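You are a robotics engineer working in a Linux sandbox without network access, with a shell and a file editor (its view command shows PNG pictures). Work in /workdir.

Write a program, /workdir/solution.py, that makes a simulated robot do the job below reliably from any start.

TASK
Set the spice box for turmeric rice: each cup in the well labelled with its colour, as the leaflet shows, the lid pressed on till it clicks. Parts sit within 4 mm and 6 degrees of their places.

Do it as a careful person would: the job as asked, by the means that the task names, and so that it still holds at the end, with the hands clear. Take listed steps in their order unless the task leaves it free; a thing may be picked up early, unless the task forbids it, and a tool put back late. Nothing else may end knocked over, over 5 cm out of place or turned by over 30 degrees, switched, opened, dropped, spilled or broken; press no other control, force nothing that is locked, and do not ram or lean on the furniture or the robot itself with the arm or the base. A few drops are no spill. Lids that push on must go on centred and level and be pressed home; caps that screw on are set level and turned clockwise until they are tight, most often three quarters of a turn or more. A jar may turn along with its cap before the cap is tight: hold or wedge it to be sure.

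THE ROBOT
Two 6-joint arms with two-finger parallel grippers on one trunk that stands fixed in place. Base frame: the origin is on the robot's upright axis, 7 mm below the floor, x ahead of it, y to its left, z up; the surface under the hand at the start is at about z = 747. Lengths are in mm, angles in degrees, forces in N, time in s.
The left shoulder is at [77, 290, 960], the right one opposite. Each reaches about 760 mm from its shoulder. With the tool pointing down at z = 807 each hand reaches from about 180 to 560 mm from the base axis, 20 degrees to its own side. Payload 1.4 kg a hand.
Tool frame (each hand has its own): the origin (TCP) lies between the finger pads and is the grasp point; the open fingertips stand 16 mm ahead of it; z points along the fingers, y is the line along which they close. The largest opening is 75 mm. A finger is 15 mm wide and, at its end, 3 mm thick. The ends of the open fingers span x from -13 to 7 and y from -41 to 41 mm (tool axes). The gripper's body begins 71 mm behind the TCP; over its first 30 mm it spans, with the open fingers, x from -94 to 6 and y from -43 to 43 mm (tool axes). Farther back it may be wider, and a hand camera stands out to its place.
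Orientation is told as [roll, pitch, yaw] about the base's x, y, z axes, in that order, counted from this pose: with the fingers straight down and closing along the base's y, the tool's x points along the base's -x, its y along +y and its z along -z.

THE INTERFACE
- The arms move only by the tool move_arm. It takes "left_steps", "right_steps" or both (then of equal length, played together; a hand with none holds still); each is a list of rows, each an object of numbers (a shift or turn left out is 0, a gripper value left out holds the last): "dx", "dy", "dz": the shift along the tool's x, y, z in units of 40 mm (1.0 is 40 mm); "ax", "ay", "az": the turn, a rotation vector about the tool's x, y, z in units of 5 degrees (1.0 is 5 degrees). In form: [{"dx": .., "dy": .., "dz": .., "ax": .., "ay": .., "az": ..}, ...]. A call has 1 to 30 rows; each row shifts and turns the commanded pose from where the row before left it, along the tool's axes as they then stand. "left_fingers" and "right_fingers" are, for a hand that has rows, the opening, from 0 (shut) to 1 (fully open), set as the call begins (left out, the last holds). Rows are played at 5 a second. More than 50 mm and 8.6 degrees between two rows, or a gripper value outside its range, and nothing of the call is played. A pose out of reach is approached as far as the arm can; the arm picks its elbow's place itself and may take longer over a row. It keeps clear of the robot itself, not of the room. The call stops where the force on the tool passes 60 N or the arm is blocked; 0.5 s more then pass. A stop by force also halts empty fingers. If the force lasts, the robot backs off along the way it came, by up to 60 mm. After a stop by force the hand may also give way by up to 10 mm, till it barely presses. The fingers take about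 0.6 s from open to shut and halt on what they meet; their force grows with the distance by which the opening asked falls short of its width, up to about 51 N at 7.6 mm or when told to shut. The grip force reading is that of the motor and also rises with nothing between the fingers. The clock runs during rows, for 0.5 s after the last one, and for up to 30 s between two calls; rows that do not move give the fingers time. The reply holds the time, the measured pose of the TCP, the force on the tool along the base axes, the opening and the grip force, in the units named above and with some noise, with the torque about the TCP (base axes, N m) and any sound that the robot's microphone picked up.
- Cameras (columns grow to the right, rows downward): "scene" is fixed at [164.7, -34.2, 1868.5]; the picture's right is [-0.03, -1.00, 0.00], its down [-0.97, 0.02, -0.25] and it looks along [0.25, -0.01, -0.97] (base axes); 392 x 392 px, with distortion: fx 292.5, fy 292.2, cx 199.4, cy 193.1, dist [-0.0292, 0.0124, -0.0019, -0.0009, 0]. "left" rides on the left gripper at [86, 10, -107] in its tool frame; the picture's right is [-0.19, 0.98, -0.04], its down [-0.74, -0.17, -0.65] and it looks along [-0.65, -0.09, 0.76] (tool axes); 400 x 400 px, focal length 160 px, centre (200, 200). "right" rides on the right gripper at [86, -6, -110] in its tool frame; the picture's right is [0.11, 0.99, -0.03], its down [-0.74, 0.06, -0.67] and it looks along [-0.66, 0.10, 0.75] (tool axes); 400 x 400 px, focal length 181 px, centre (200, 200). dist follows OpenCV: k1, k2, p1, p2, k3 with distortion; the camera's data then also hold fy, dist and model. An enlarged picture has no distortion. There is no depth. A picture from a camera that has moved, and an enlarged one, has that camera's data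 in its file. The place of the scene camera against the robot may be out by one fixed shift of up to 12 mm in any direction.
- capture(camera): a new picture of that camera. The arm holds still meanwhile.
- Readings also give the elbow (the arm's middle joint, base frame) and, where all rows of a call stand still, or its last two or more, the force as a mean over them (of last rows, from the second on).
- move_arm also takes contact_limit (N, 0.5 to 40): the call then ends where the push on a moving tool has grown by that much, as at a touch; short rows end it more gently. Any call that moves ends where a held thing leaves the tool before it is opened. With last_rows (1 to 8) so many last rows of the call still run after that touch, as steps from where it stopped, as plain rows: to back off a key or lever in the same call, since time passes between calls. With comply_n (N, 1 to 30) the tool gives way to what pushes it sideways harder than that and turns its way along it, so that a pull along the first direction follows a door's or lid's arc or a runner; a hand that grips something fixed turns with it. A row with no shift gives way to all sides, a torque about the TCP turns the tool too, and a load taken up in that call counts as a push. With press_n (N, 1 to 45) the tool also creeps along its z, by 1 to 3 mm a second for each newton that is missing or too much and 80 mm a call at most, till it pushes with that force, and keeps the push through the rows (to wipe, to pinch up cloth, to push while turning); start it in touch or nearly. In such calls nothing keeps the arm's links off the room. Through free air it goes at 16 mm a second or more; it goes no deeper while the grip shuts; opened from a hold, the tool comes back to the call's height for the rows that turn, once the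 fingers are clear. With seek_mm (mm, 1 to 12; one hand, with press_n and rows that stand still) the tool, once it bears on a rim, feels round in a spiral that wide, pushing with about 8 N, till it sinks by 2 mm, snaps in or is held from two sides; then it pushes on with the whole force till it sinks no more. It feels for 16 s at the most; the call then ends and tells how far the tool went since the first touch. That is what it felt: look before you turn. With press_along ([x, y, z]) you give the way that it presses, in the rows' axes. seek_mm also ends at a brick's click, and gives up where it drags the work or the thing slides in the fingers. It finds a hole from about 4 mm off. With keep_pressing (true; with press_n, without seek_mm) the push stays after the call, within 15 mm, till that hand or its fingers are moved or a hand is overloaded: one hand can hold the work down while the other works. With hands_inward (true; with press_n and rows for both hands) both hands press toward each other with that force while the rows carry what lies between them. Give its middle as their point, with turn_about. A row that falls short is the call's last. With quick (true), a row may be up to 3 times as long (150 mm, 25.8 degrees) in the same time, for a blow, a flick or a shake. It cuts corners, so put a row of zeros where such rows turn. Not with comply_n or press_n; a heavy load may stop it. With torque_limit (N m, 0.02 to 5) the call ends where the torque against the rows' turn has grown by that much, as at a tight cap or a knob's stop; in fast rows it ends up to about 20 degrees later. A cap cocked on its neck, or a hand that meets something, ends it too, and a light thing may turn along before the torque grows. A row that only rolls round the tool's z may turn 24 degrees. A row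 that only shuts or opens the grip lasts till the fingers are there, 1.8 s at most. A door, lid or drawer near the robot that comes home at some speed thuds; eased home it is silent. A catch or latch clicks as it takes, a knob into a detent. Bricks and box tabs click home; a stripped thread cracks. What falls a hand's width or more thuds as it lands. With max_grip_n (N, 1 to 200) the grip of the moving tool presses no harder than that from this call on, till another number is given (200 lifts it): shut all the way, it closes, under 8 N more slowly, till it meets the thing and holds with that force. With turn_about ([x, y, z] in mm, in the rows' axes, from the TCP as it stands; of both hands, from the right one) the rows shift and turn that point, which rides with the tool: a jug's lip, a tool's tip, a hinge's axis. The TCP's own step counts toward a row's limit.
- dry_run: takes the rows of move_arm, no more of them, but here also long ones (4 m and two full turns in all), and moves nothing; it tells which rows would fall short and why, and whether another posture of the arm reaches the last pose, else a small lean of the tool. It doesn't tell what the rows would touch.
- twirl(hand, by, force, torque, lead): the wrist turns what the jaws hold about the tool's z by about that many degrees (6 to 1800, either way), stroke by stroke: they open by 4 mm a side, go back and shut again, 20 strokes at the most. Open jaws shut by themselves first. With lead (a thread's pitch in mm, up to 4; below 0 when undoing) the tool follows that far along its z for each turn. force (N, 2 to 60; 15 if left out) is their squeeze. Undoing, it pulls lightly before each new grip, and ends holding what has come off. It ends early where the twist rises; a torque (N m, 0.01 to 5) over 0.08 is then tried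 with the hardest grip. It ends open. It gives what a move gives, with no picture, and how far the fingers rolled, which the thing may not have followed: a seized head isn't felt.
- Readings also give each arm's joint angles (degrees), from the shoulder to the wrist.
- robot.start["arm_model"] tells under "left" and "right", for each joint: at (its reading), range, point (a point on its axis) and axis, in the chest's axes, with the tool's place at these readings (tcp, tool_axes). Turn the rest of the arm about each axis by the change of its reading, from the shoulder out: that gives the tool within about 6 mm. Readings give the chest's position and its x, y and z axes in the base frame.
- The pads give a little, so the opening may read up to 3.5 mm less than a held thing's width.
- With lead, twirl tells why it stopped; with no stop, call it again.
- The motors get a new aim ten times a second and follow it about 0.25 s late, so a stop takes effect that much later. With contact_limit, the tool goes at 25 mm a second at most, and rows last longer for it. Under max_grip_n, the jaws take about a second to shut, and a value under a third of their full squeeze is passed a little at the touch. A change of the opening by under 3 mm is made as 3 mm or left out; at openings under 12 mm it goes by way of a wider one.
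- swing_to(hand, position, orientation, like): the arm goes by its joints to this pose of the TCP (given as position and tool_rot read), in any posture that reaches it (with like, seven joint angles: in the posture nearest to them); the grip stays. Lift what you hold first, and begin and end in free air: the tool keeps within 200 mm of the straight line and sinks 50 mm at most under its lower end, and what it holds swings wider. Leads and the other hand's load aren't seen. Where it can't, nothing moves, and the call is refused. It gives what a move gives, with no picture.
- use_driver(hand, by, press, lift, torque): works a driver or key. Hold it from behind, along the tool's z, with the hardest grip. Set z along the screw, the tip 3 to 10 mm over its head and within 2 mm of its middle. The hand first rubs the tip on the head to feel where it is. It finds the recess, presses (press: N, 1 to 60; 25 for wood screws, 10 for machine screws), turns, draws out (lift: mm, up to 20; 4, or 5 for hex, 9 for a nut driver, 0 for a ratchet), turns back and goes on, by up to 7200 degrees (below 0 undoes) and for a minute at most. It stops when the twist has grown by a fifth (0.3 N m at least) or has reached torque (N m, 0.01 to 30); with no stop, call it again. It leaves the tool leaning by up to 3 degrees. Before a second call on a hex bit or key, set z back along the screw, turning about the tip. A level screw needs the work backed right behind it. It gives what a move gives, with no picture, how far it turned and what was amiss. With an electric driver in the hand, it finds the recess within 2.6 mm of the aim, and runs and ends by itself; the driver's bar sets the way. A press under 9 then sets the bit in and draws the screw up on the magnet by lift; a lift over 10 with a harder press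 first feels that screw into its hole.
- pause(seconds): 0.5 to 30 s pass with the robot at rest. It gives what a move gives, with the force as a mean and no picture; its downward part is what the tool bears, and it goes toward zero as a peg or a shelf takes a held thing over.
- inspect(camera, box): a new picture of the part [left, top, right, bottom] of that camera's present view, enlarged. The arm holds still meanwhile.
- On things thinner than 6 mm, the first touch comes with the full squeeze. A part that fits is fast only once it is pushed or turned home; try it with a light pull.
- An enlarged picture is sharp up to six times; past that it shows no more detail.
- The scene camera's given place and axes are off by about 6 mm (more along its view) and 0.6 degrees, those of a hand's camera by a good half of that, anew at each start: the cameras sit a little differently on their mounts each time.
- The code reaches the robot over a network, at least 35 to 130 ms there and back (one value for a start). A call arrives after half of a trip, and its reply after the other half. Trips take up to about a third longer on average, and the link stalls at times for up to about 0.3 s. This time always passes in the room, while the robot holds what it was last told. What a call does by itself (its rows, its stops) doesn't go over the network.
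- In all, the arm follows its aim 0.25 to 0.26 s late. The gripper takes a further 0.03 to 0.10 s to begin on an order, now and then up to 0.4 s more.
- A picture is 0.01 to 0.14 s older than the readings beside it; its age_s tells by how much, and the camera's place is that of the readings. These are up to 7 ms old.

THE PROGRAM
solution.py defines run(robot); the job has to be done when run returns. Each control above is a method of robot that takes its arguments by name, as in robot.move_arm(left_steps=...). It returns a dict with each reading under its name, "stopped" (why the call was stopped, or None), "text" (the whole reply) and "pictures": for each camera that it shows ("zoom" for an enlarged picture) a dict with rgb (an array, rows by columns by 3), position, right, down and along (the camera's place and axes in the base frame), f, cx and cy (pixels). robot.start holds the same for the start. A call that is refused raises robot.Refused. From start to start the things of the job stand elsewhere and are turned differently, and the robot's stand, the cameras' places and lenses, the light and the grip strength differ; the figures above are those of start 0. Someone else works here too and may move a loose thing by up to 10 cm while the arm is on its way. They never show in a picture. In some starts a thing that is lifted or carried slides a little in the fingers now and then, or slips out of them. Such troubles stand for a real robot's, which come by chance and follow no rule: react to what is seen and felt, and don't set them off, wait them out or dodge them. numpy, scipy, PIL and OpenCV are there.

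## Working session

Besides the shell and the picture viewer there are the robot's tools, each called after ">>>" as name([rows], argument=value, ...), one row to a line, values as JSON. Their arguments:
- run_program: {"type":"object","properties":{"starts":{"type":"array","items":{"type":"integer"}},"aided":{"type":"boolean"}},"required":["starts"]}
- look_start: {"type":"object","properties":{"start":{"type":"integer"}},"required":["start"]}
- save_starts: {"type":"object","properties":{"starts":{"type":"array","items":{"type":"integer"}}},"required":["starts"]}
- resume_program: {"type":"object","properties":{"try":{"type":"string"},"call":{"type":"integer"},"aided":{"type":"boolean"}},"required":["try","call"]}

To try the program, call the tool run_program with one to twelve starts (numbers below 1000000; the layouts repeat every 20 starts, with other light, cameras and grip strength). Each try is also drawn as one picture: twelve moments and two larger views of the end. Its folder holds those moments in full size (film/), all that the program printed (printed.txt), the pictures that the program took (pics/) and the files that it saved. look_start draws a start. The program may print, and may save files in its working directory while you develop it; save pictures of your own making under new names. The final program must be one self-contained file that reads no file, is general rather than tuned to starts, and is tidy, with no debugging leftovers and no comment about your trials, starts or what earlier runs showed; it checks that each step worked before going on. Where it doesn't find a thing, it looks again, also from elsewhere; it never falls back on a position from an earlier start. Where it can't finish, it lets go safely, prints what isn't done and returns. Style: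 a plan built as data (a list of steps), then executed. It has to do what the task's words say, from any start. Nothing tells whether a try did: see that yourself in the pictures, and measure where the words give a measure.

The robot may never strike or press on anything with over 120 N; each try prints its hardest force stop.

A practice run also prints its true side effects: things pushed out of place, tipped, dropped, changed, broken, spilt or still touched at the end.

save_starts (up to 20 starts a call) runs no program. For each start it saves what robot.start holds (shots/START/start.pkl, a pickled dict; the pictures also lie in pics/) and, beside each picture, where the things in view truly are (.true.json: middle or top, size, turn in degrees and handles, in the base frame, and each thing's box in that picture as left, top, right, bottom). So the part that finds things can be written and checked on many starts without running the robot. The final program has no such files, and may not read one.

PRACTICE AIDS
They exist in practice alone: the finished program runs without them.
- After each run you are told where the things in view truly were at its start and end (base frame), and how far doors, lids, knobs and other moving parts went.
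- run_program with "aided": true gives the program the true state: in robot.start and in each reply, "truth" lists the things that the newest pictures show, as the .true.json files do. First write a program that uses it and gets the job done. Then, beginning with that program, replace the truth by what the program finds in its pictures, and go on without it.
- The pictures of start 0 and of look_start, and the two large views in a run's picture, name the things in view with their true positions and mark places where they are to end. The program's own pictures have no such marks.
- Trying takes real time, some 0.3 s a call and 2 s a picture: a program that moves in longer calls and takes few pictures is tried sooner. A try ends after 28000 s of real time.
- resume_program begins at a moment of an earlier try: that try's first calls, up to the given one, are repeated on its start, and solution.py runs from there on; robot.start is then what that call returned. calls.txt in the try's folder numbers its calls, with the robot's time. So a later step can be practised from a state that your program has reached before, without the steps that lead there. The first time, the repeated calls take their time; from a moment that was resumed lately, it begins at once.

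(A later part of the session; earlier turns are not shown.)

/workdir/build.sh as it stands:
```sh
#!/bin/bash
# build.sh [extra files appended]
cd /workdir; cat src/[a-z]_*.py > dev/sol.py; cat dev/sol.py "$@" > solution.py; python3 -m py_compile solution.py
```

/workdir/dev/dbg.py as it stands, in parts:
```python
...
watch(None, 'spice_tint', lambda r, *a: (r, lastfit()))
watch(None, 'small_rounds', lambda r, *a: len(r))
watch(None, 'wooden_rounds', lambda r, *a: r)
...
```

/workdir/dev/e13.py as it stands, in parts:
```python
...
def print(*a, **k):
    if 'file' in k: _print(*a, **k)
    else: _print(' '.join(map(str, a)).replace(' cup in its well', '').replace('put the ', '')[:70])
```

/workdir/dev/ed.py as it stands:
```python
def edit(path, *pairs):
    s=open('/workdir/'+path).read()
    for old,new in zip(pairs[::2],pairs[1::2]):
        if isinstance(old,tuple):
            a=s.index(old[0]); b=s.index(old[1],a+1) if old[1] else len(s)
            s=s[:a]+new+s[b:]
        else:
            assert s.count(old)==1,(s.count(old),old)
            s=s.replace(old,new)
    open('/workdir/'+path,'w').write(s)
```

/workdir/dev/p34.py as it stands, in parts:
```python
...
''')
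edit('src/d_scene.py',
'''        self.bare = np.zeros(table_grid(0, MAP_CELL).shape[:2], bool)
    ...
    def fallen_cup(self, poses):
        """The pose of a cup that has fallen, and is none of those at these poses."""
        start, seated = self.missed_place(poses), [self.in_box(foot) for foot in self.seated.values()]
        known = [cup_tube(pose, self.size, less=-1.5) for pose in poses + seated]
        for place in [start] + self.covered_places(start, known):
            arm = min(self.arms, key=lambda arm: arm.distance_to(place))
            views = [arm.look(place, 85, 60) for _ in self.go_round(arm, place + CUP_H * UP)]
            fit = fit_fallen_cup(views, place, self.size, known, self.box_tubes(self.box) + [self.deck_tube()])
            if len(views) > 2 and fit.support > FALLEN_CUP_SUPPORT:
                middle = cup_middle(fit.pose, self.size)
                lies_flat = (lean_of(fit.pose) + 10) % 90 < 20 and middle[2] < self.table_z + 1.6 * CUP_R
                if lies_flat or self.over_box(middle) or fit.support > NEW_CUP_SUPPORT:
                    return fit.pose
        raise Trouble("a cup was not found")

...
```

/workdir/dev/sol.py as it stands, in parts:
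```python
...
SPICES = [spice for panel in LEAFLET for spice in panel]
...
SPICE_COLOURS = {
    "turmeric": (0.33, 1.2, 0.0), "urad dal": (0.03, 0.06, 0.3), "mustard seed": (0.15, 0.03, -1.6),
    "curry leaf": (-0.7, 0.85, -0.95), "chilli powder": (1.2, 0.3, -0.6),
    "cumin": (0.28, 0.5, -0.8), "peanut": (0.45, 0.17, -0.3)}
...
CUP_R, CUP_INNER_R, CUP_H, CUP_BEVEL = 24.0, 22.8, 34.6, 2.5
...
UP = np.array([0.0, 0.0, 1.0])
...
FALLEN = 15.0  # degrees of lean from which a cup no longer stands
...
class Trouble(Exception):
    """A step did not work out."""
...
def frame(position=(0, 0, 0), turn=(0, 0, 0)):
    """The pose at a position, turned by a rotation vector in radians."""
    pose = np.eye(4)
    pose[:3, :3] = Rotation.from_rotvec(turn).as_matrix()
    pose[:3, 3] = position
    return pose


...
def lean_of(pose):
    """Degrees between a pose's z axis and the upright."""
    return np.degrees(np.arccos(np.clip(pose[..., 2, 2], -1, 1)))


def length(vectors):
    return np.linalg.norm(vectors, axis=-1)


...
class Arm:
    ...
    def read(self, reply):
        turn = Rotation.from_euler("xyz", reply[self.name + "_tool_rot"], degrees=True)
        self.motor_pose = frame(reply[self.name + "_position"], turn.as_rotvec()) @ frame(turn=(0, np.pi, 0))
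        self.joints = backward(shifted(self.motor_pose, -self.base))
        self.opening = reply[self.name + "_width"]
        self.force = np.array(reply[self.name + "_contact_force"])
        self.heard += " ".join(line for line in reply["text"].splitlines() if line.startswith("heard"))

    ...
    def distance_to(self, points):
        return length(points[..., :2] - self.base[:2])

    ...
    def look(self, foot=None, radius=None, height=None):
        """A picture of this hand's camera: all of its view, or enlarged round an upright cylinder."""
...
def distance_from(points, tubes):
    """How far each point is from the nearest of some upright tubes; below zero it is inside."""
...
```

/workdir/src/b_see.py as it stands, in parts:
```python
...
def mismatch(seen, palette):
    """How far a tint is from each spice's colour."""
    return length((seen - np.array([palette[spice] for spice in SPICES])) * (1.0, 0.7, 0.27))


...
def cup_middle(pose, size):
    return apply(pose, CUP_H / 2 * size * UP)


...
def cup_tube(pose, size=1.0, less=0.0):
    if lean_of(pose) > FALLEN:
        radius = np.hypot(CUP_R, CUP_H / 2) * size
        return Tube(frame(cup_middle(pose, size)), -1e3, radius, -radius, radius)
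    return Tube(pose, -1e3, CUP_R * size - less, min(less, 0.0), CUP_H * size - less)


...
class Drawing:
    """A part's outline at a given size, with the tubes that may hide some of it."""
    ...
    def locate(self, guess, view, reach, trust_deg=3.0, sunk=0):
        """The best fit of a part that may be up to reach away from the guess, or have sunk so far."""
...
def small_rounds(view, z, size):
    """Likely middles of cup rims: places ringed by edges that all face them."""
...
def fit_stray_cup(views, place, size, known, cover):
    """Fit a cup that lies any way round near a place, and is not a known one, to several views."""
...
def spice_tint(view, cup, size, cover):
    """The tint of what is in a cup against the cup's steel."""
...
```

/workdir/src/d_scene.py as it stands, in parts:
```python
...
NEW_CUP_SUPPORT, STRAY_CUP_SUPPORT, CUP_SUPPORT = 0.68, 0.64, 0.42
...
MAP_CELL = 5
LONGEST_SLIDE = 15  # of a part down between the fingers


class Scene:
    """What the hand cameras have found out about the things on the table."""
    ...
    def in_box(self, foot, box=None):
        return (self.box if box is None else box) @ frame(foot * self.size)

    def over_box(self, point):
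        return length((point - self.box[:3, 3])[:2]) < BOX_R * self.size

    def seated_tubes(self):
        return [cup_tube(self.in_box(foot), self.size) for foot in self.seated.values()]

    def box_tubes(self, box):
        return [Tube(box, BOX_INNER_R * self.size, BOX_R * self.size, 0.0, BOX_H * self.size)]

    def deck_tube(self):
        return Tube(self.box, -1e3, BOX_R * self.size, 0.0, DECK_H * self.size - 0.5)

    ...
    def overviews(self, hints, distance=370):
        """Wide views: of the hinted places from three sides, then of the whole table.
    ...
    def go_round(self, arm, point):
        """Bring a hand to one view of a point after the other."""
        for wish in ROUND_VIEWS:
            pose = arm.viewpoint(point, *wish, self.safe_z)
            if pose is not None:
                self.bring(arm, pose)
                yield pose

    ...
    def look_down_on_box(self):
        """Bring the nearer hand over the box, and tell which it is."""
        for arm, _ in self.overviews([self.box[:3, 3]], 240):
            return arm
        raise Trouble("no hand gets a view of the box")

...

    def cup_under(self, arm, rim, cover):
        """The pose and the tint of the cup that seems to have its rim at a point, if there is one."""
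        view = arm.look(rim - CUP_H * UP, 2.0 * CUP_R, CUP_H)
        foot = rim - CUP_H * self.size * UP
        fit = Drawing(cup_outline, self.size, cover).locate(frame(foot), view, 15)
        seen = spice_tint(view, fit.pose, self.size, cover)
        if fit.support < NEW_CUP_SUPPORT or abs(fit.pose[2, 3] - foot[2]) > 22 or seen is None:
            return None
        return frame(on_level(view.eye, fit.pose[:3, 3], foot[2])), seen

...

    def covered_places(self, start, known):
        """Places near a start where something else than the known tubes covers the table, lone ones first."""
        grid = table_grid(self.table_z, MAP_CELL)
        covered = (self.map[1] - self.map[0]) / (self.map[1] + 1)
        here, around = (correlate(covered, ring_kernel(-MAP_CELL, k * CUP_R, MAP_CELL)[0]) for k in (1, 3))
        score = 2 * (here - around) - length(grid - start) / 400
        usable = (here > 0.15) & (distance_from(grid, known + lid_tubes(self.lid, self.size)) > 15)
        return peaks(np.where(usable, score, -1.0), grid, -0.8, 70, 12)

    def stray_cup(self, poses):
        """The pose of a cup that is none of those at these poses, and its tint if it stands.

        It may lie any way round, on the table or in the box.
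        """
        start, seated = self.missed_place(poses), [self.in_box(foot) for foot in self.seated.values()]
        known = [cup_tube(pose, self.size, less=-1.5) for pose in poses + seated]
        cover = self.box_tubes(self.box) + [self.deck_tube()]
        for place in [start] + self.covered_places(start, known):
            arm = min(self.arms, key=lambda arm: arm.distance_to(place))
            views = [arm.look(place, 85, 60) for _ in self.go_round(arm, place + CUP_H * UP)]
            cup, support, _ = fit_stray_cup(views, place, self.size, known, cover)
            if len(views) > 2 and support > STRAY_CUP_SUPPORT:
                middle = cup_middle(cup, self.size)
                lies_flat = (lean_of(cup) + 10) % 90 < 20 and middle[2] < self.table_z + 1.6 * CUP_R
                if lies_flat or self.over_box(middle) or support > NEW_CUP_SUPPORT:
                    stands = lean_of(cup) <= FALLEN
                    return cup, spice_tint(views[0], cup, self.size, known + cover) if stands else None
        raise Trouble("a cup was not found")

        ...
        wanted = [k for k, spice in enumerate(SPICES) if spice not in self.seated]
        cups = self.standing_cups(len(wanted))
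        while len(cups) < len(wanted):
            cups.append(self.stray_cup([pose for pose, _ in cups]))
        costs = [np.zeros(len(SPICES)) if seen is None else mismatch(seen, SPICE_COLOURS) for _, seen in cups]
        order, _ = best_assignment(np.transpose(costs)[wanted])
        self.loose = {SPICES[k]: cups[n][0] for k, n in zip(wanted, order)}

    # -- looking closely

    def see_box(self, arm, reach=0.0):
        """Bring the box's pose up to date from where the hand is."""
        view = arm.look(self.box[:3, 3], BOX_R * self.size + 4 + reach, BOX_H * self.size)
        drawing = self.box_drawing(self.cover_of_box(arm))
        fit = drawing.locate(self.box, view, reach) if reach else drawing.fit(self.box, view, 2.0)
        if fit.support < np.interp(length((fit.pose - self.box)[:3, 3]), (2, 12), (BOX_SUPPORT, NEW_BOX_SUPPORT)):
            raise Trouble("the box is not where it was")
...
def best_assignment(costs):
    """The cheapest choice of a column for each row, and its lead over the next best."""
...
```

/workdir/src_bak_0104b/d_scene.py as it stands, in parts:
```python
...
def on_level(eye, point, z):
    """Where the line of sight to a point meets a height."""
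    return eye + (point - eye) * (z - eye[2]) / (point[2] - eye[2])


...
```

>>> run_program(starts=[103,101,113,6,9,16], aided=true)

```text
start 103: the program ran to its end; ended at 1196 s after 924 calls; force stops 0; side effects: none; picture: runs/027_start103/film.png
truly, at the start (base frame, mm): spice box middle [470.0, 71.0, 762.0], turned -51.0 degrees; turmeric cup middle [580.0, -331.0, 758.0], turned -173.0 degrees; mustard seed cup middle [505.0, -219.0, 758.0], turned -24.0 degrees; urad dal cup middle [439.0, -225.0, 758.0], turned -94.0 degrees; chilli powder cup middle [440.0, -306.0, 758.0], turned 11.0 degrees; curry leaf cup middle [469.0, -145.0, 758.0], turned 53.0 degrees; peanut cup middle [599.0, -174.0, 758.0], turned 144.0 degrees; cumin cup middle [507.0, -293.0, 758.0], turned 84.0 degrees; spice box lid middle [569.0, 380.0, 758.0], turned -102.0 degrees; napkin middle [490.0, -523.0, 759.0], its own corners [[492.0, -504.0, 736.0], [472.0, -622.0, 744.0], [507.0, -641.0, 736.0], [574.0, -412.0, 736.0]], 30% lying open; spice cup tray middle [528.0, -230.0, 742.0], turned -101.0 degrees
truly, at the end (base frame, mm): spice box middle [470.0, 71.0, 762.0], turned -51.0 degrees; turmeric cup middle [471.0, 72.0, 766.0], turned -128.0 degrees; mustard seed cup middle [505.0, -219.0, 758.0], turned -24.0 degrees; urad dal cup middle [457.0, 137.0, 776.0], turned -91.0 degrees; chilli powder cup middle [440.0, -306.0, 758.0], turned 11.0 degrees; curry leaf cup middle [469.0, -145.0, 758.0], turned 53.0 degrees; peanut cup middle [599.0, -174.0, 758.0], turned 144.0 degrees; cumin cup middle [507.0, -293.0, 758.0], turned 84.0 degrees; spice box lid middle [569.0, 380.0, 758.0], turned -102.0 degrees; napkin middle [490.0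, -523.0, 759.0], its own corners [[492.0, -504.0, 736.0], [472.0, -622.0, 744.0], [507.0, -641.0, 736.0], [574.0, -412.0, 736.0]], 30% lying open; spice cup tray middle [528.0, -230.0, 742.0], turned -101.0 degrees
DROP urad dal 2 42
urad dal: test
urad dal: there is no way to grip the fallen cup
urad dal: there is no way to grip the fallen cup
urad dal: there is no way to grip the fallen cup
urad dal: there is no way to grip the fallen cup
urad dal: there is no way to grip the fallen cup
urad dal: there is no way to grip the fallen cup
Not done: urad dal; mustard seed; curry leaf; chilli powder; cumin; pe

start 101: the program ran to its end; ended at 1345 s after 1114 calls; force stops 0; side effects: none; picture: runs/027_start101/film.png
truly, at the start (base frame, mm): spice box middle [456.0, 39.0, 773.0], turned 97.0 degrees; turmeric cup middle [593.0, -215.0, 769.0], turned 9.0 degrees; mustard seed cup middle [483.0, -258.0, 769.0], turned -135.0 degrees; urad dal cup middle [416.0, -177.0, 769.0], turned -173.0 degrees; chilli powder cup middle [395.0, -336.0, 769.0], turned -45.0 degrees; curry leaf cup middle [465.0, -353.0, 769.0], turned 166.0 degrees; peanut cup middle [415.0, -241.0, 769.0], turned 45.0 degrees; cumin cup middle [576.0, -341.0, 769.0], turned 159.0 degrees; spice box lid middle [560.0, 361.0, 769.0], turned -109.0 degrees; napkin middle [433.0, -545.0, 769.0], its own corners [[436.0, -526.0, 747.0], [409.0, -642.0, 754.0], [443.0, -663.0, 747.0], [525.0, -439.0, 747.0]], 30% lying open; spice cup tray middle [494.0, -265.0, 752.0], turned -100.0 degrees
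truly, at the end (base frame, mm): spice box middle [456.0, 39.0, 773.0], turned 97.0 degrees; turmeric cup middle [457.0, 40.0, 777.0], turned 40.0 degrees; mustard seed cup middle [388.0, 30.0, 777.0], turned -141.0 degrees; urad dal cup middle [430.0, -24.0, 777.0], turned -162.0 degrees; chilli powder cup middle [498.0, -17.0, 777.0], turned -66.0 degrees; curry leaf cup middle [525.0, 47.0, 777.0], turned -162.0 degrees; peanut cup middle [483.0, 102.0, 777.0], turned 72.0 degrees; cumin cup middle [415.0, 94.0, 777.0], turned -51.0 degrees; spice box lid middle [456.0, 39.0, 818.0], turned -149.0 degrees; napkin middle [433.0, -545.0, 769.0], its own corners [[436.0, -526.0, 747.0], [409.0, -642.0, 754.0], [443.0, -663.0, 747.0], [525.0, -439.0, 747.0]], 30% lying open; spice cup tray middle [494.0, -265.0, 752.0], turned -100.0 degrees
DROP turmeric 1 0
turmeric: test
curry leaf: test seated
DROP chilli powder 0 0
chilli powder: test
DROP cumin 2 42
cumin: test
The spice box is set and its lid has clicked.

start 113: the program ran to its end; ended at 1701 s after 1354 calls; force stops 0; side effects: none; picture: runs/027_start113/film.png
truly, at the start (base frame, mm): spice box middle [580.0, 77.0, 758.0], turned -13.0 degrees; turmeric cup middle [523.0, -210.0, 755.0], turned 83.0 degrees; mustard seed cup middle [442.0, -106.0, 755.0], turned -29.0 degrees; urad dal cup middle [589.0, -158.0, 755.0], turned 24.0 degrees; chilli powder cup middle [440.0, -262.0, 755.0], turned -110.0 degrees; curry leaf cup middle [575.0, -272.0, 755.0], turned -150.0 degrees; peanut cup middle [496.0, -293.0, 755.0], turned 45.0 degrees; cumin cup middle [454.0, -201.0, 755.0], turned 135.0 degrees; spice box lid middle [498.0, 384.0, 755.0], turned -176.0 degrees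; napkin middle [488.0, -486.0, 757.0], its own corners [[490.0, -467.0, 735.0], [469.0, -585.0, 742.0], [505.0, -604.0, 735.0], [573.0, -376.0, 735.0]], 30% lying open; spice cup tray middle [513.0, -208.0, 740.0], turned -99.0 degrees
truly, at the end (base frame, mm): spice box middle [581.0, 77.0, 758.0], turned -13.0 degrees; turmeric cup middle [580.0, 77.0, 762.0], turned 127.0 degrees; mustard seed cup middle [596.0, 137.0, 762.0], turned 64.0 degrees; urad dal cup middle [535.0, 120.0, 762.0], turned 59.0 degrees; chilli powder cup middle [521.0, 59.0, 762.0], turned -117.0 degrees; curry leaf cup middle [567.0, 16.0, 762.0], turned -139.0 degrees; peanut cup middle [626.0, 34.0, 762.0], turned 126.0 degrees; cumin cup middle [640.0, 96.0, 762.0], turned -154.0 degrees; spice box lid middle [581.0, 77.0, 798.0], turned 149.0 degrees; napkin middle [488.0, -486.0, 757.0], its own corners [[490.0, -467.0, 735.0], [469.0, -585.0, 742.0], [505.0, -604.0, 735.0], [573.0, -376.0, 735.0]], 30% lying open; spice cup tray middle [513.0, -208.0, 740.0], turned -99.0 degrees
turmeric: the left arm was stopped: stopped in row 6 (left hand): the 
DROP turmeric 2 36
turmeric: test
mustard seed: test seated
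DROP curry leaf 1 27
curry leaf: test
DROP chilli powder 0 0
chilli powder: test
The spice box is set and its lid has clicked.

start 6: the program ran to its end; ended at 3919 s after 2215 calls; force stops 0; side effects: none; picture: runs/027_start6/film.png
truly, at the start (base frame, mm): spice box middle [537.0, 84.0, 775.0], turned 176.0 degrees; turmeric cup middle [513.0, -320.0, 771.0], turned 119.0 degrees; mustard seed cup middle [606.0, -305.0, 771.0], turned 21.0 degrees; urad dal cup middle [454.0, -262.0, 771.0], turned 31.0 degrees; chilli powder cup middle [600.0, -178.0, 771.0], turned 126.0 degrees; curry leaf cup middle [435.0, -331.0, 771.0], turned 50.0 degrees; peanut cup middle [540.0, -239.0, 771.0], turned -124.0 degrees; cumin cup middle [457.0, -174.0, 771.0], turned 16.0 degrees; spice box lid middle [478.0, 439.0, 771.0], turned -106.0 degrees; napkin middle [551.0, -511.0, 772.0], its own corners [[551.0, -492.0, 750.0], [547.0, -611.0, 757.0], [585.0, -625.0, 750.0], [620.0, -390.0, 750.0]], 30% lying open; spice cup tray middle [528.0, -239.0, 755.0], turned -90.0 degrees
truly, at the end (base frame, mm): spice box middle [537.0, 84.0, 775.0], turned 176.0 degrees; turmeric cup middle [537.0, 86.0, 779.0], turned 121.0 degrees; mustard seed cup middle [534.0, 18.0, 779.0], turned 58.0 degrees; urad dal cup middle [592.0, 48.0, 779.0], turned 66.0 degrees; chilli powder cup middle [597.0, 113.0, 779.0], turned -148.0 degrees; curry leaf cup middle [541.0, 150.0, 779.0], turned 66.0 degrees; peanut cup middle [483.0, 122.0, 779.0], turned -56.0 degrees; cumin cup middle [478.0, 55.0, 779.0], turned 29.0 degrees; spice box lid middle [537.0, 84.0, 817.0], turned -148.0 degrees; napkin middle [551.0, -511.0, 772.0], its own corners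 [[551.0, -492.0, 750.0], [547.0, -611.0, 757.0], [585.0, -625.0, 750.0], [620.0, -390.0, 750.0]], 30% lying open; spice cup tray middle [528.0, -239.0, 755.0], turned -90.0 degrees
DROP turmeric 2 41
turmeric: test
DROP urad dal 1 0
urad dal: test
urad dal: the fingers did not close on the part
urad dal: a cup was not found
urad dal: the cup is not where it was
curry leaf: test seated
curry leaf: a cup was not found
DROP peanut 0 0
peanut: test
The spice box is set and its lid has clicked.

start 9: the program ran to its end; ended at 1606 s after 1173 calls; force stops 0; side effects: none; picture: runs/027_start9/film.png
truly, at the start (base frame, mm): spice box middle [514.0, 54.0, 773.0], turned -109.0 degrees; turmeric cup middle [542.0, -288.0, 769.0], turned 85.0 degrees; mustard seed cup middle [473.0, -307.0, 769.0], turned 117.0 degrees; urad dal cup middle [463.0, -205.0, 769.0], turned -20.0 degrees; chilli powder cup middle [475.0, -390.0, 769.0], turned -177.0 degrees; curry leaf cup middle [640.0, -192.0, 769.0], turned -24.0 degrees; peanut cup middle [577.0, -360.0, 769.0], turned -15.0 degrees; cumin cup middle [651.0, -357.0, 769.0], turned -76.0 degrees; spice box lid middle [595.0, 390.0, 770.0], turned -26.0 degrees; napkin middle [514.0, -554.0, 771.0], its own corners [[518.0, -536.0, 748.0], [492.0, -652.0, 756.0], [527.0, -672.0, 748.0], [604.0, -447.0, 748.0]], 30% lying open; spice cup tray middle [561.0, -291.0, 753.0], turned -90.0 degrees
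truly, at the end (base frame, mm): spice box middle [514.0, 54.0, 773.0], turned -109.0 degrees; turmeric cup middle [514.0, 53.0, 777.0], turned 121.0 degrees; mustard seed cup middle [575.0, 32.0, 777.0], turned 138.0 degrees; urad dal cup middle [564.0, 96.0, 777.0], turned 94.0 degrees; chilli powder cup middle [502.0, 117.0, 777.0], turned -135.0 degrees; curry leaf cup middle [454.0, 75.0, 777.0], turned 49.0 degrees; peanut cup middle [465.0, 11.0, 777.0], turned 28.0 degrees; cumin cup middle [527.0, -10.0, 777.0], turned -24.0 degrees; spice box lid middle [514.0, 54.0, 815.0], turned -66.0 degrees; napkin middle [514.0, -554.0, 771.0], its own corners [[518.0, -536.0, 748.0], [492.0, -652.0, 756.0], [527.0, -672.0, 748.0], [604.0, -447.0, 748.0]], 30% lying open; spice cup tray middle [561.0, -291.0, 753.0], turned -90.0 degrees
turmeric: test seated
DROP mustard seed 2 45
mustard seed: test
DROP chilli powder 1 0
chilli powder: test
DROP cumin 0 0
cumin: test
The spice box is set and its lid has clicked.

start 16: the program ran to its end; ended at 1736 s after 1299 calls; force stops 0; side effects: none; picture: runs/027_start16/film.png
truly, at the start (base frame, mm): spice box middle [537.0, 84.0, 758.0], turned -93.0 degrees; turmeric cup middle [618.0, -146.0, 754.0], turned 58.0 degrees; mustard seed cup middle [542.0, -293.0, 754.0], turned 39.0 degrees; urad dal cup middle [446.0, -236.0, 754.0], turned 26.0 degrees; chilli powder cup middle [542.0, -214.0, 754.0], turned -147.0 degrees; curry leaf cup middle [451.0, -302.0, 754.0], turned -148.0 degrees; peanut cup middle [622.0, -301.0, 754.0], turned 88.0 degrees; cumin cup middle [469.0, -137.0, 754.0], turned -137.0 degrees; spice box lid middle [491.0, 465.0, 755.0], turned 121.0 degrees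; napkin middle [521.0, -496.0, 755.0], its own corners [[521.0, -478.0, 733.0], [515.0, -597.0, 741.0], [553.0, -611.0, 733.0], [592.0, -376.0, 733.0]], 30% lying open; spice cup tray middle [547.0, -236.0, 739.0], turned -89.0 degrees
truly, at the end (base frame, mm): spice box middle [537.0, 84.0, 758.0], turned -93.0 degrees; turmeric cup middle [537.0, 84.0, 762.0], turned 121.0 degrees; mustard seed cup middle [603.0, 80.0, 762.0], turned 92.0 degrees; urad dal cup middle [572.0, 139.0, 762.0], turned 107.0 degrees; chilli powder cup middle [508.0, 142.0, 762.0], turned -105.0 degrees; curry leaf cup middle [472.0, 88.0, 762.0], turned -53.0 degrees; peanut cup middle [500.0, 29.0, 762.0], turned 145.0 degrees; cumin cup middle [566.0, 25.0, 762.0], turned -92.0 degrees; spice box lid middle [537.0, 84.0, 800.0], turned 75.0 degrees; napkin middle [521.0, -496.0, 755.0], its own corners [[521.0, -478.0, 733.0], [515.0, -597.0, 741.0], [553.0, -611.0, 733.0], [592.0, -376.0, 733.0]], 30% lying open; spice cup tray middle [547.0, -236.0, 739.0], turned -89.0 degrees
DROP turmeric 0 0
turmeric: test
DROP mustard seed 2 30
mustard seed: test
chilli powder: test seated
cumin: the cup is not where it was
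DROP cumin 1 0
cumin: test
The spice box is set and its lid has clicked.
```

```bash
cd /workdir; sed -i 's/fit_fallen/fit_stray/g' dev/F; ls runs | tail -8; echo; grep -E "DROPPED|!!|fit_stray|grip_on_fallen" runs/027_start6/log.txt | sed -E 's/ +/ /g' | cut -c1-130 | head -70; echo; grep -E -B12 -A3 "stopped in row" runs/027_start113/log.txt | cut -c1-330 | head -40
```

```text
026_start113
026_start116
027_start101
027_start103
027_start113
027_start16
027_start6
027_start9

[104] DROPPED turmeric [540.0, 86.0, 789.0] 41
[104] !! seat_cup test 
[104] !! place_cup test 
[227] fit_stray_cup 4 views at [550. 88. 746.]: sup 0.70 middle [550. 82. 790.] lean 41
[227] grip_on_fallen ((left, 36.00, 0.42), (0.32, 0.47), 48.00)
[393] DROPPED urad dal [592.0, 48.0, 779.0] 0
[393] !! seat_cup test 
[393] !! place_cup test 
[521] fit_stray_cup 4 views at [604. 44. 746.]: sup 0.62 middle [602. 43. 780.] lean 1
[530] fit_stray_cup 4 views at [525. -5. 746.]: sup 0.51 middle [584. 19. 809.] lean 66
[539] fit_stray_cup 4 views at [465. 55. 746.]: sup 0.52 middle [484. 21. 784.] lean 93
[548] fit_stray_cup 4 views at [ 720. -110. 746.]: sup 0.59 middle [ 675. -106. 799.] lean 134
[556] fit_stray_cup 4 views at [ 640. -150. 746.]: sup 0.55 middle [ 668. -126. 811.] lean 95
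[565] fit_stray_cup 4 views at [475. 125. 746.]: sup 0.50 middle [515. 170. 769.] lean 119
[573] fit_stray_cup 4 views at [605. 20. 746.]: sup 0.62 middle [601. 43. 780.] lean 1
[581] fit_stray_cup 4 views at [700. 270. 746.]: sup 0.52 middle [709. 311. 819.] lean 91
[589] fit_stray_cup 4 views at [535. 165. 746.]: sup 0.49 middle [557. 192. 768.] lean 61
[598] fit_stray_cup 4 views at [ 435. -150. 746.]: sup 0.48 middle [ 462. -121. 814.] lean 104
[606] fit_stray_cup 4 views at [ 835. -105. 746.]: sup 0.54 middle [ 782. -154. 770.] lean 93
[615] fit_stray_cup 4 views at [605. 155. 746.]: sup 0.45 middle [647. 160. 766.] lean 42
[624] fit_stray_cup 4 views at [715. -40. 746.]: sup 0.73 middle [683. -81. 797.] lean 45
[624] grip_on_fallen ((right, 36.00, 0.79), (9.48, 0.17), 48.00)
[646] !! pinch the fingers did not close on the part cup sup 0.50/127 at [662.9 -92.7 796.4] lean 43.9
[646] !! take_fallen_cup the fingers did not close on the part cup sup 0.50/127 at [662.9 -92.7 796.4] lean 43.9
[646] !! place_cup the fingers did not close on the part cup sup 0.50/127 at [662.9 -92.7 796.4] lean 43.9
[772] fit_stray_cup 4 views at [671. -82. 746.]: sup 0.58 middle [657. -96. 812.] lean 39
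[780] fit_stray_cup 4 views at [ 720. -110. 746.]: sup 0.60 middle [ 708. -111. 762.] lean 132
[788] fit_stray_cup 4 views at [ 640. -150. 746.]: sup 0.54 middle [643. -93. 817.] lean 37
[796] fit_stray_cup 4 views at [ 835. -105. 746.]: sup 0.53 middle [ 822. -101. 817.] lean 86
[804] fit_stray_cup 4 views at [710. -40. 746.]: sup 0.67 middle [679. -83. 799.] lean 44
[812] fit_stray_cup 4 views at [ 570. -145. 746.]: sup 0.54 middle [ 623. -155. 819.] lean 44
[820] fit_stray_cup 4 views at [ 435. -150. 746.]: sup 0.50 middle [ 440. -148. 767.] lean 120
[828] fit_stray_cup 4 views at [525. -5. 746.]: sup 0.47 middle [581. -17. 783.] lean 63
[836] fit_stray_cup 4 views at [835. -35. 746.]: sup 0.46 middle [783. -87. 793.] lean 82
[844] fit_stray_cup 4 views at [ 645. -220. 746.]: sup 0.59 middle [ 672. -247. 773.] lean 55
[853] fit_stray_cup 4 views at [595. 5. 746.]: sup 0.63 middle [602. 43. 780.] lean 1
[862] fit_stray_cup 4 views at [ 645. -345. 746.]: sup 0.58 middle [ 664. -282. 779.] lean 52
[871] fit_stray_cup 4 views at [470. 40. 746.]: sup 0.54 middle [488. 57. 763.] lean 0
[871] !! find_cups a cup was not found cup sup 0.57/84 at [488.7 59.2 772.8] lean 100.2
[871] !! recover a cup was not found cup sup 0.57/84 at [488.7 59.2 772.8] lean 100.2
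[998] fit_stray_cup 4 views at [671. -82. 746.]: sup 0.59 middle [691. -54. 779.] lean 50
[1006] fit_stray_cup 4 views at [ 720. -110. 746.]: sup 0.54 middle [749. -99. 793.] lean 86
[1014] fit_stray_cup 4 views at [ 640. -150. 746.]: sup 0.56 middle [647. -90. 813.] lean 42
[1022] fit_stray_cup 4 views at [ 835. -105. 746.]: sup 0.54 middle [ 801. -114. 780.] lean 69
[1030] fit_stray_cup 4 views at [710. -40. 746.]: sup 0.68 middle [679. -82. 799.] lean 44
[1030] grip_on_fallen ((right, 36.00, 0.79), (8.39, 0.08), 48.00)
[1035] !! see_cup the cup is not where it was cup sup 0.41/128 at [ 667.5 -100. 772.2] lean 43.4
[1035] !! pinch the cup is not where it was cup sup 0.41/128 at [ 667.5 -100. 772.2] lean 43.4
[1035] !! take_fallen_cup the cup is not where it was cup sup 0.41/128 at [ 667.5 -100. 772.2] lean 43.4
[1035] !! place_cup the cup is not where it was cup sup 0.41/128 at [ 667.5 -100. 772.2] lean 43.4
[1163] fit_stray_cup 4 views at [667. -83. 746.]: sup 0.55 middle [684. -61. 784.] lean 50
[1171] fit_stray_cup 4 views at [ 720. -110. 746.]: sup 0.60 middle [ 701. -102. 769.] lean 133
[1179] fit_stray_cup 4 views at [ 640. -150. 746.]: sup 0.55 middle [ 668. -127. 810.] lean 86
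[1187] fit_stray_cup 4 views at [ 835. -105. 746.]: sup 0.53 middle [ 809. -140. 827.] lean 92
[1195] fit_stray_cup 4 views at [710. -40. 746.]: sup 0.53 middle [700. -49. 770.] lean 50
[1203] fit_stray_cup 4 views at [ 570. -145. 746.]: sup 0.51 middle [ 625. -153. 817.] lean 44
[1211] fit_stray_cup 4 views at [ 435. -150. 746.]: sup 0.51 middle [ 437. -148. 767.] lean 119
[1219] fit_stray_cup 4 views at [540. -10. 746.]: sup 0.70 middle [600. 44. 777.] lean 1
[1415] DROPPED no curry leaf
[1415] !! seat_cup test seated box sup 0.77/309 at [546.5 79.9 747. ] lean 0.3
[1415] !! place_cup test seated box sup 0.77/309 at [546.5 79.9 747. ] lean 0.3
[1539] fit_stray_cup 4 views at [551. 146. 746.]: sup 0.63 middle [550. 147. 780.] lean 1
[1547] fit_stray_cup 4 views at [475. 125. 746.]: sup 0.60 middle [550. 145. 780.] lean 1
[1555] fit_stray_cup 4 views at [535. 165. 746.]: sup 0.61 middle [561. 146. 766.] lean 5
[1563] fit_stray_cup 4 views at [465. 55. 746.]: sup 0.49 middle [486. 18. 776.] lean 93
[1571] fit_stray_cup 4 views at [700. 270. 746.]: sup 0.61 middle [648. 255. 815.] lean 46
[1579] fit_stray_cup 4 views at [605. 160. 746.]: sup 0.62 middle [552. 150. 778.] lean 1
[1588] fit_stray_cup 4 views at [505. -5. 746.]: sup 0.48 middle [520. -2. 762.] lean 47
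[1596] fit_stray_cup 4 views at [ 435. -150. 746.]: sup 0.50 middle [ 471. -148. 767.] lean 120
[1604] fit_stray_cup 4 views at [ 640. -155. 746.]: sup 0.54 middle [643. -99. 773.] lean 134

[69]    set_down done [318.8 -56.3 734.4]
[69] >> pinch . (left, 17.00, 0.42) -0.94 [318.8 -56.3 734.4] . [ 0.    0.   16.79] 46.88 58.88 25
[74]       TRUTH turmeric cup [325.0, -58.0, 751.0] tilt 0 yaw 115.0
[74]    see_cup cup sup 0.99/186 at [318.6 -60.7 738. ] lean 0.5
[76]    settle left err [ 1.18 -0.37  0.03] rot [-0.11  0.08 -0.13]
[77]    see_cup cup sup 1.00/187 at [318.3 -60.9 738.4] lean 0.6
[78]    settle left err [-0.46  0.34 -0.66] rot [-0.01  0.26  0.23]
[79]    see_cup cup sup 0.99/187 at [318.4 -60.6 738.4] lean 0.5
[80]    shut (45.9, 'size', np.float64(46.9))
[80]    pinch done [318.4 -60.6 738.4]
[81]    see_cup cup sup 0.96/187 at [318.7 -60.7 738.4] lean 0.5
[81]    see_held top in tool [-6.7   0.62 -1.67] lean 0.5
[82]    REPLY move_arm stopped in row 6 (left hand): the held thing left the tool; the commanded pose is now the measured one ['stopped in row 6 (left hand): the held thing left the tool; the commanded pose is now the measured one']
[82]   !! settle the left arm was stopped: stopped in row 6 (left hand): the held thing left the tool; the commanded pose is now the measured one cup sup 0.96/187 at [318.7 -60.7 738.4] lean 0.5
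[82]   !! place_cup the left arm was stopped: stopped in row 6 (left hand): the held thing left the tool; the commanded pose is now the measured one cup sup 0.96/187 at [318.7 -60.7 738.4] lean 0.5
[82] >> recover .
[84] >> find_lid .
[86]       TRUTH turmeric cup [326.0, -52.0, 751.0] tilt 0 yaw 118.0
```

```bash
cd /workdir && python3 - <<'E'
import glob,re,collections
C=collections.Counter();sup=[]
for f in sorted(glob.glob('runs/0[12]*/log.txt')):
    L=open(f).read().split('\n')
    for i,l in enumerate(L):
        if 'REPLY' in l and 'held thing left' in l:
            prev=[x for x in L[max(0,i-14):i] if '>>' in x or 'done' in x]
            nxt=[x.split()[2] for x in L[i:i+6] if '!!' in x]
            print(f.split('/')[1],re.sub(' +',' ',prev[-1])[:40] if prev else '',nxt)
        if ' is_seated (' in l and 'True' in l:
            m=[x for x in L[i-3:i] if 'see_cup' in x]
            if m: sup.append(float(re.search(r'sup ([0-9.]+)',m[-1]).group(1)))
import numpy as np
print(len(sup),np.percentile(sup,[0,.5,1,2,5,25,50]))
E
```

```text
014_start11 [251] >> take . mustard seed (right, 17. ['settle', 'take', 'place_cup']
014_start11  ['settle', 'take', 'place_cup']
014_start13 [77] >> take . turmeric (left, 17.00, 0. ['settle', 'take', 'place_cup']
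014_start8 [1379] >> set_down . peanut [345. -35. 7 ['settle', 'set_down', 'place_cup']
018_start8 [716] pinch done [599.4 347.7 737.2] ['fit_lid']
019_start100 [474] >> seat_cup . cumin 0.23 ['seat_cup', 'place_cup']
019_start105 [280] >> seat_cup . curry leaf 0.95 ['seat_cup', 'place_cup']
019_start113 [534] >> set_down . [320. -55. 736.7] 0. ['set_down', 'place_cup']
022_start200 [430] pinch done [282. -81.8 746.1] ['settle', 'place_cup']
022_start202 [505] pinch done [334.1 -67.4 737.9] ['settle', 'place_cup']
022_start202 [668] pinch done [471.9 400.6 734.7] ['settle', 'fit_lid']
022_start203 [66] pinch done [ 579. -321.3 740.3] ['settle', 'place_cup']
022_start203 [535] pinch done [310.2 -69.1 741.7] ['settle', 'place_cup']
023_start105 [66] pinch done [ 429.7 -265.5 739.2] []
024_start101 [1207] pinch done [578.1 353.1 749.1] ['settle', 'fit_lid']
024_start105 [804] pinch done [330.7 81.3 760.5] ['settle', 'take_fallen_cup', 'place_cup']
024_start105 [1103] >> seat_cup . curry leaf 0.95 ['seat_cup', 'place_cup']
024_start105 [1387] pinch done [508.4 -96.3 770.5] ['settle', 'take_fallen_cup', 'place_cup']
025_start113 [59] pinch done [ 517.3 -215.4 737. ] ['settle', 'place_cup']
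025_start116 [83] pinch done [ 620.5 -143.9 743.7] ['settle', 'place_cup']
026_start113 [414] pinch done [311.9 -63.9 738.1] ['settle', 'place_cup']
026_start113 [1136] >> set_down . [320. -55. 735.4] - ['set_down', 'place_cup']
027_start113 [80] pinch done [318.4 -60.6 738.4] ['settle', 'place_cup']
700 [0.65    0.68495 0.7099  0.72    0.76    0.97    0.99   ]
```

```bash
cd /workdir/dev && python3 - <<'E'
from ed import edit
edit('src/d_scene.py',
('    def cup_under(self','    def covered_places'),
'''    def cup_at(self, arm, foot, reach, cover):
        """The cup that stands with its foot within reach of a point, if there is one."""
        view = arm.look(foot, 2.0 * CUP_R, CUP_H)
        pose, support, _ = Drawing(cup_outline, self.size, cover).locate(frame(foot), view, reach)
        seen = spice_tint(view, pose, self.size, cover)
        if support < NEW_CUP_SUPPORT or np.abs(pose[:3, 3] - foot).max() > 1.5 * reach or seen is None:
            return None
        return Cup(frame(on_level(view.eye, pose[:3, 3], foot[2])), seen)

    def cups_in_wells(self):
        """The cups that stand in wells without being booked as seated."""
        arm = self.look_down_on_box()
        self.see_box(arm, 12)
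        cover = self.box_tubes(self.box) + self.seated_tubes() + [self.deck_tube()]
        found = [self.cup_at(arm, self.in_box(well)[:3, 3], 4, cover)
                 for spice, well in self.well_of.items() if spice not in self.seated]
        return [cup for cup in found if cup]

    def missed_place(self, cups):
        """Where to look for more cups than these."""
        poses = [cup.pose for cup in cups]
        tubes = [cup_tube(pose, self.size) for pose in poses]
        missed = [pose for pose in self.loose.values() if distance_from(pose[:3, 3], tubes) > 0]
        return np.r_[np.mean(missed or poses or [self.box], axis=0)[:2, 3], self.table_z]

    def add_standing_cups(self, cups, wanted):
        """Search the table for cups that stand, till there are enough."""
        hints = [self.missed_place(cups)] if self.loose else []
        for count, (arm, overview) in enumerate(self.overviews(hints)):
            rims = small_rounds(overview, self.table_z + CUP_H * self.size + 3, self.size)
            for rim in sorted(rims, key=lambda rim: length(rim - overview.eye)):
                cover = [cup_tube(cup.pose, self.size) for cup in cups] + self.seated_tubes()
                if distance_from(rim - 10 * UP, cover) > 12 and not self.over_box(rim):
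                    cup = self.cup_at(arm, rim - CUP_H * self.size * UP, 15, cover + self.box_tubes(self.box))
                    if cup:
                        cups.append(cup)
            if len(cups) >= wanted:
                return
            if count == 0:
                hints.append(self.missed_place(cups))

''',
('    def stray_cup(self','    # -- looking closely'),
'''    def stray_cup(self, cups):
        """One more cup than these. It may lie any way round: on the table, in the box or on another cup."""
        start, seated = self.missed_place(cups), [self.in_box(foot) for foot in self.seated.values()]
        known = [cup_tube(pose, self.size, less=-1.5) for pose in [cup.pose for cup in cups] + seated]
        cover = self.box_tubes(self.box) + [self.deck_tube()]
        for place in [start] + self.covered_places(start, known):
            arm = min(self.arms, key=lambda arm: arm.distance_to(place))
            views = [arm.look(place, 85, 60) for _ in self.go_round(arm, place + CUP_H * UP)]
            pose, support, _ = fit_stray_cup(views, place, self.size, known, cover)
            if len(views) > 2 and support > STRAY_CUP_SUPPORT:
                middle, lean = cup_middle(pose, self.size), lean_of(pose)
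                low, propped = middle[2] < self.table_z + 1.6 * CUP_R, distance_from(middle, known + cover) < CUP_H
                plain = self.over_box(middle) or (low and (lean + 10) % 90 < 20)
                if plain or ((low or propped) and support > NEW_CUP_SUPPORT):
                    return Cup(pose, None if lean > FALLEN else spice_tint(views[0], pose, self.size, known + cover))
        raise Trouble("a cup was not found")

    def find_cups(self):
        """Find and tell apart all the cups that are not yet seated; a fallen one is the one left over."""
        wanted = [k for k, spice in enumerate(SPICES) if spice not in self.seated]
        cups = self.cups_in_wells() if any(self.over_box(pose[:3, 3]) for pose in self.loose.values()) else []
        if len(cups) < len(wanted):
            self.add_standing_cups(cups, len(wanted))
        while len(cups) < len(wanted):
            cups.append(self.stray_cup(cups))
        costs = [np.zeros(len(SPICES)) if cup.tint is None else mismatch(cup.tint, SPICE_COLOURS) for cup in cups]
        order, _ = best_assignment(np.transpose(costs)[wanted])
        self.loose = {SPICES[k]: cups[n].pose for k, n in zip(wanted, order)}

''',
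"LONGEST_SLIDE = 15  # of a part down between the fingers\n",
"LONGEST_SLIDE = 15  # of a part down between the fingers\n\nCup = namedtuple(\"Cup\", \"pose tint\")\n")
E
cd ..; sed -i "s/^watch(None, 'small_rounds'/watch(Scene, 'cup_at', lambda r, s, arm, foot, reach, c: (reach, foot, r is not None))\nwatch(None, 'small_rounds'/" dev/dbg.py; ./build.sh dev/dbg.py dev/e13.py
```

```text
(no output)
```

>>> run_program(starts=[6,104,11,18], aided=true)

```text
start 6: the program ran to its end; ended at 1677 s after 1416 calls; force stops 0; side effects: none; picture: runs/028_start6/film.png
truly, at the start (base frame, mm): spice box middle [537.0, 84.0, 775.0], turned 176.0 degrees; turmeric cup middle [513.0, -320.0, 771.0], turned 119.0 degrees; mustard seed cup middle [606.0, -305.0, 771.0], turned 21.0 degrees; urad dal cup middle [454.0, -262.0, 771.0], turned 31.0 degrees; chilli powder cup middle [600.0, -178.0, 771.0], turned 126.0 degrees; curry leaf cup middle [435.0, -331.0, 771.0], turned 50.0 degrees; peanut cup middle [540.0, -239.0, 771.0], turned -124.0 degrees; cumin cup middle [457.0, -174.0, 771.0], turned 16.0 degrees; spice box lid middle [478.0, 439.0, 771.0], turned -106.0 degrees; napkin middle [551.0, -511.0, 772.0], its own corners [[551.0, -492.0, 750.0], [547.0, -611.0, 757.0], [585.0, -625.0, 750.0], [620.0, -390.0, 750.0]], 30% lying open; spice cup tray middle [528.0, -239.0, 755.0], turned -90.0 degrees
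truly, at the end (base frame, mm): spice box middle [537.0, 84.0, 775.0], turned 176.0 degrees; turmeric cup middle [536.0, 85.0, 779.0], turned -159.0 degrees; mustard seed cup middle [533.0, 18.0, 779.0], turned 17.0 degrees; urad dal cup middle [592.0, 48.0, 779.0], turned 134.0 degrees; chilli powder cup middle [596.0, 114.0, 779.0], turned -148.0 degrees; curry leaf cup middle [541.0, 149.0, 779.0], turned 75.0 degrees; peanut cup middle [482.0, 121.0, 779.0], turned -57.0 degrees; cumin cup middle [479.0, 54.0, 779.0], turned 29.0 degrees; spice box lid middle [537.0, 84.0, 817.0], turned -148.0 degrees; napkin middle [551.0, -511.0, 772.0], its own corners [[551.0, -492.0, 750.0], [547.0, -611.0, 757.0], [585.0, -625.0, 750.0], [620.0, -390.0, 750.0]], 30% lying open; spice cup tray middle [528.0, -239.0, 755.0], turned -90.0 degrees
DROP urad dal 2 31
urad dal: test
DROP mustard seed 1 17
mustard seed: test
mustard seed: there is no way to grip the fallen cup
mustard seed: there is no way to grip the fallen cup
DROP curry leaf 0 0
curry leaf: test
peanut: test seated
The spice box is set and its lid has clicked.

start 104: the program ran to its end; ended at 823 s after 740 calls; force stops 0; side effects: none; picture: runs/028_start104/film.png
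truly, at the start (base frame, mm): spice box middle [416.0, 198.0, 768.0], turned 143.0 degrees; turmeric cup middle [552.0, -116.0, 764.0], turned -22.0 degrees; mustard seed cup middle [474.0, -2.0, 764.0], turned 53.0 degrees; urad dal cup middle [640.0, -185.0, 764.0], turned -136.0 degrees; chilli powder cup middle [614.0, 17.0, 764.0], turned 8.0 degrees; curry leaf cup middle [488.0, -168.0, 764.0], turned -126.0 degrees; peanut cup middle [490.0, -93.0, 764.0], turned -89.0 degrees; cumin cup middle [553.0, -183.0, 764.0], turned -5.0 degrees; spice box lid middle [382.0, 533.0, 765.0], turned -54.0 degrees; napkin middle [631.0, -369.0, 766.0], its own corners [[628.0, -351.0, 744.0], [644.0, -469.0, 752.0], [683.0, -476.0, 744.0], [678.0, -238.0, 744.0]], 30% lying open
truly, at the end (base frame, mm): spice box middle [416.0, 198.0, 768.0], turned 143.0 degrees; turmeric cup middle [417.0, 198.0, 772.0], turned 24.0 degrees; mustard seed cup middle [378.0, 148.0, 772.0], turned 72.0 degrees; urad dal cup middle [440.0, 140.0, 772.0], turned -122.0 degrees; chilli powder cup middle [478.0, 190.0, 772.0], turned 14.0 degrees; curry leaf cup middle [454.0, 248.0, 772.0], turned 15.0 degrees; peanut cup middle [392.0, 256.0, 772.0], turned -114.0 degrees; cumin cup middle [353.0, 205.0, 772.0], turned 52.0 degrees; spice box lid middle [416.0, 198.0, 808.0], turned -107.0 degrees; napkin middle [631.0, -369.0, 766.0], its own corners [[628.0, -351.0, 744.0], [644.0, -469.0, 752.0], [683.0, -476.0, 744.0], [678.0, -238.0, 744.0]], 30% lying open
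DROP turmeric 0 0
turmeric: test
DROP urad dal 1 0
urad dal: test
DROP chilli powder 2 0
chilli powder: test
peanut: test seated
The spice box is set and its lid has clicked.

start 11: the program ran to its end; ended at 970 s after 885 calls; force stops 0; side effects: none; picture: runs/028_start11/film.png
truly, at the start (base frame, mm): spice box middle [445.0, 179.0, 775.0], turned 151.0 degrees; turmeric cup middle [566.0, -96.0, 771.0], turned 157.0 degrees; mustard seed cup middle [486.0, -13.0, 771.0], turned 69.0 degrees; urad dal cup middle [620.0, -32.0, 771.0], turned 70.0 degrees; chilli powder cup middle [581.0, -199.0, 771.0], turned 1.0 degrees; curry leaf cup middle [662.0, -158.0, 771.0], turned 3.0 degrees; peanut cup middle [483.0, -209.0, 771.0], turned 117.0 degrees; cumin cup middle [495.0, -134.0, 771.0], turned 140.0 degrees; spice box lid middle [414.0, 534.0, 771.0], turned 96.0 degrees; napkin middle [606.0, -373.0, 773.0], its own corners [[603.0, -354.0, 750.0], [619.0, -472.0, 758.0], [659.0, -479.0, 750.0], [653.0, -242.0, 750.0]], 30% lying open
truly, at the end (base frame, mm): spice box middle [445.0, 179.0, 775.0], turned 151.0 degrees; turmeric cup middle [444.0, 180.0, 779.0], turned -149.0 degrees; mustard seed cup middle [415.0, 125.0, 779.0], turned 104.0 degrees; urad dal cup middle [476.0, 125.0, 779.0], turned 85.0 degrees; chilli powder cup middle [508.0, 179.0, 779.0], turned 94.0 degrees; curry leaf cup middle [475.0, 234.0, 779.0], turned 129.0 degrees; peanut cup middle [413.0, 233.0, 779.0], turned 158.0 degrees; cumin cup middle [382.0, 178.0, 779.0], turned -153.0 degrees; spice box lid middle [445.0, 179.0, 815.0], turned 45.0 degrees; napkin middle [606.0, -373.0, 773.0], its own corners [[603.0, -354.0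, 750.0], [619.0, -472.0, 758.0], [659.0, -479.0, 750.0], [653.0, -242.0, 750.0]], 30% lying open
urad dal: the cup is not where it was
urad dal: test seated
DROP mustard seed 0 0
mustard seed: test
curry leaf: the fingers did not get round the part
DROP curry leaf 2 0
curry leaf: test
DROP peanut 1 0
peanut: test
The spice box is set and its lid has clicked.

start 18: the program ran to its end; ended at 993 s after 929 calls; force stops 0; side effects: none; picture: runs/028_start18/film.png
truly, at the start (base frame, mm): spice box middle [562.0, 14.0, 761.0], turned -95.0 degrees; turmeric cup middle [431.0, -145.0, 757.0], turned -91.0 degrees; mustard seed cup middle [500.0, -231.0, 757.0], turned 6.0 degrees; urad dal cup middle [464.0, -301.0, 757.0], turned -45.0 degrees; chilli powder cup middle [572.0, -209.0, 757.0], turned 21.0 degrees; curry leaf cup middle [548.0, -346.0, 757.0], turned -158.0 degrees; peanut cup middle [413.0, -225.0, 757.0], turned -55.0 degrees; cumin cup middle [396.0, -303.0, 757.0], turned -126.0 degrees; spice box lid middle [634.0, 289.0, 757.0], turned 168.0 degrees; spice cup tray middle [492.0, -238.0, 742.0], turned -109.0 degrees; napkin middle [410.0, -499.0, 758.0], its own corners [[415.0, -481.0, 736.0], [374.0, -592.0, 744.0], [405.0, -617.0, 736.0], [513.0, -405.0, 736.0]], 30% lying open
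truly, at the end (base frame, mm): spice box middle [562.0, 14.0, 761.0], turned -95.0 degrees; turmeric cup middle [562.0, 13.0, 765.0], turned -73.0 degrees; mustard seed cup middle [628.0, 8.0, 765.0], turned 11.0 degrees; urad dal cup middle [599.0, 68.0, 765.0], turned 78.0 degrees; chilli powder cup middle [533.0, 73.0, 765.0], turned 65.0 degrees; curry leaf cup middle [497.0, 18.0, 765.0], turned -168.0 degrees; peanut cup middle [526.0, -40.0, 765.0], turned -33.0 degrees; cumin cup middle [591.0, -45.0, 765.0], turned -174.0 degrees; spice box lid middle [562.0, 14.0, 803.0], turned 140.0 degrees; napkin middle [410.0, -499.0, 758.0], its own corners [[415.0, -481.0, 736.0], [374.0, -592.0, 744.0], [405.0, -617.0, 736.0], [513.0, -405.0, 736.0]], 30% lying open; spice cup tray middle [492.0, -238.0, 742.0], turned -109.0 degrees
DROP turmeric 0 0
turmeric: test
DROP urad dal 2 20
urad dal: test
mustard seed: test seated
curry leaf: the cup is not where it was
DROP peanut 1 0
peanut: test
The spice box is set and its lid has clicked.
```

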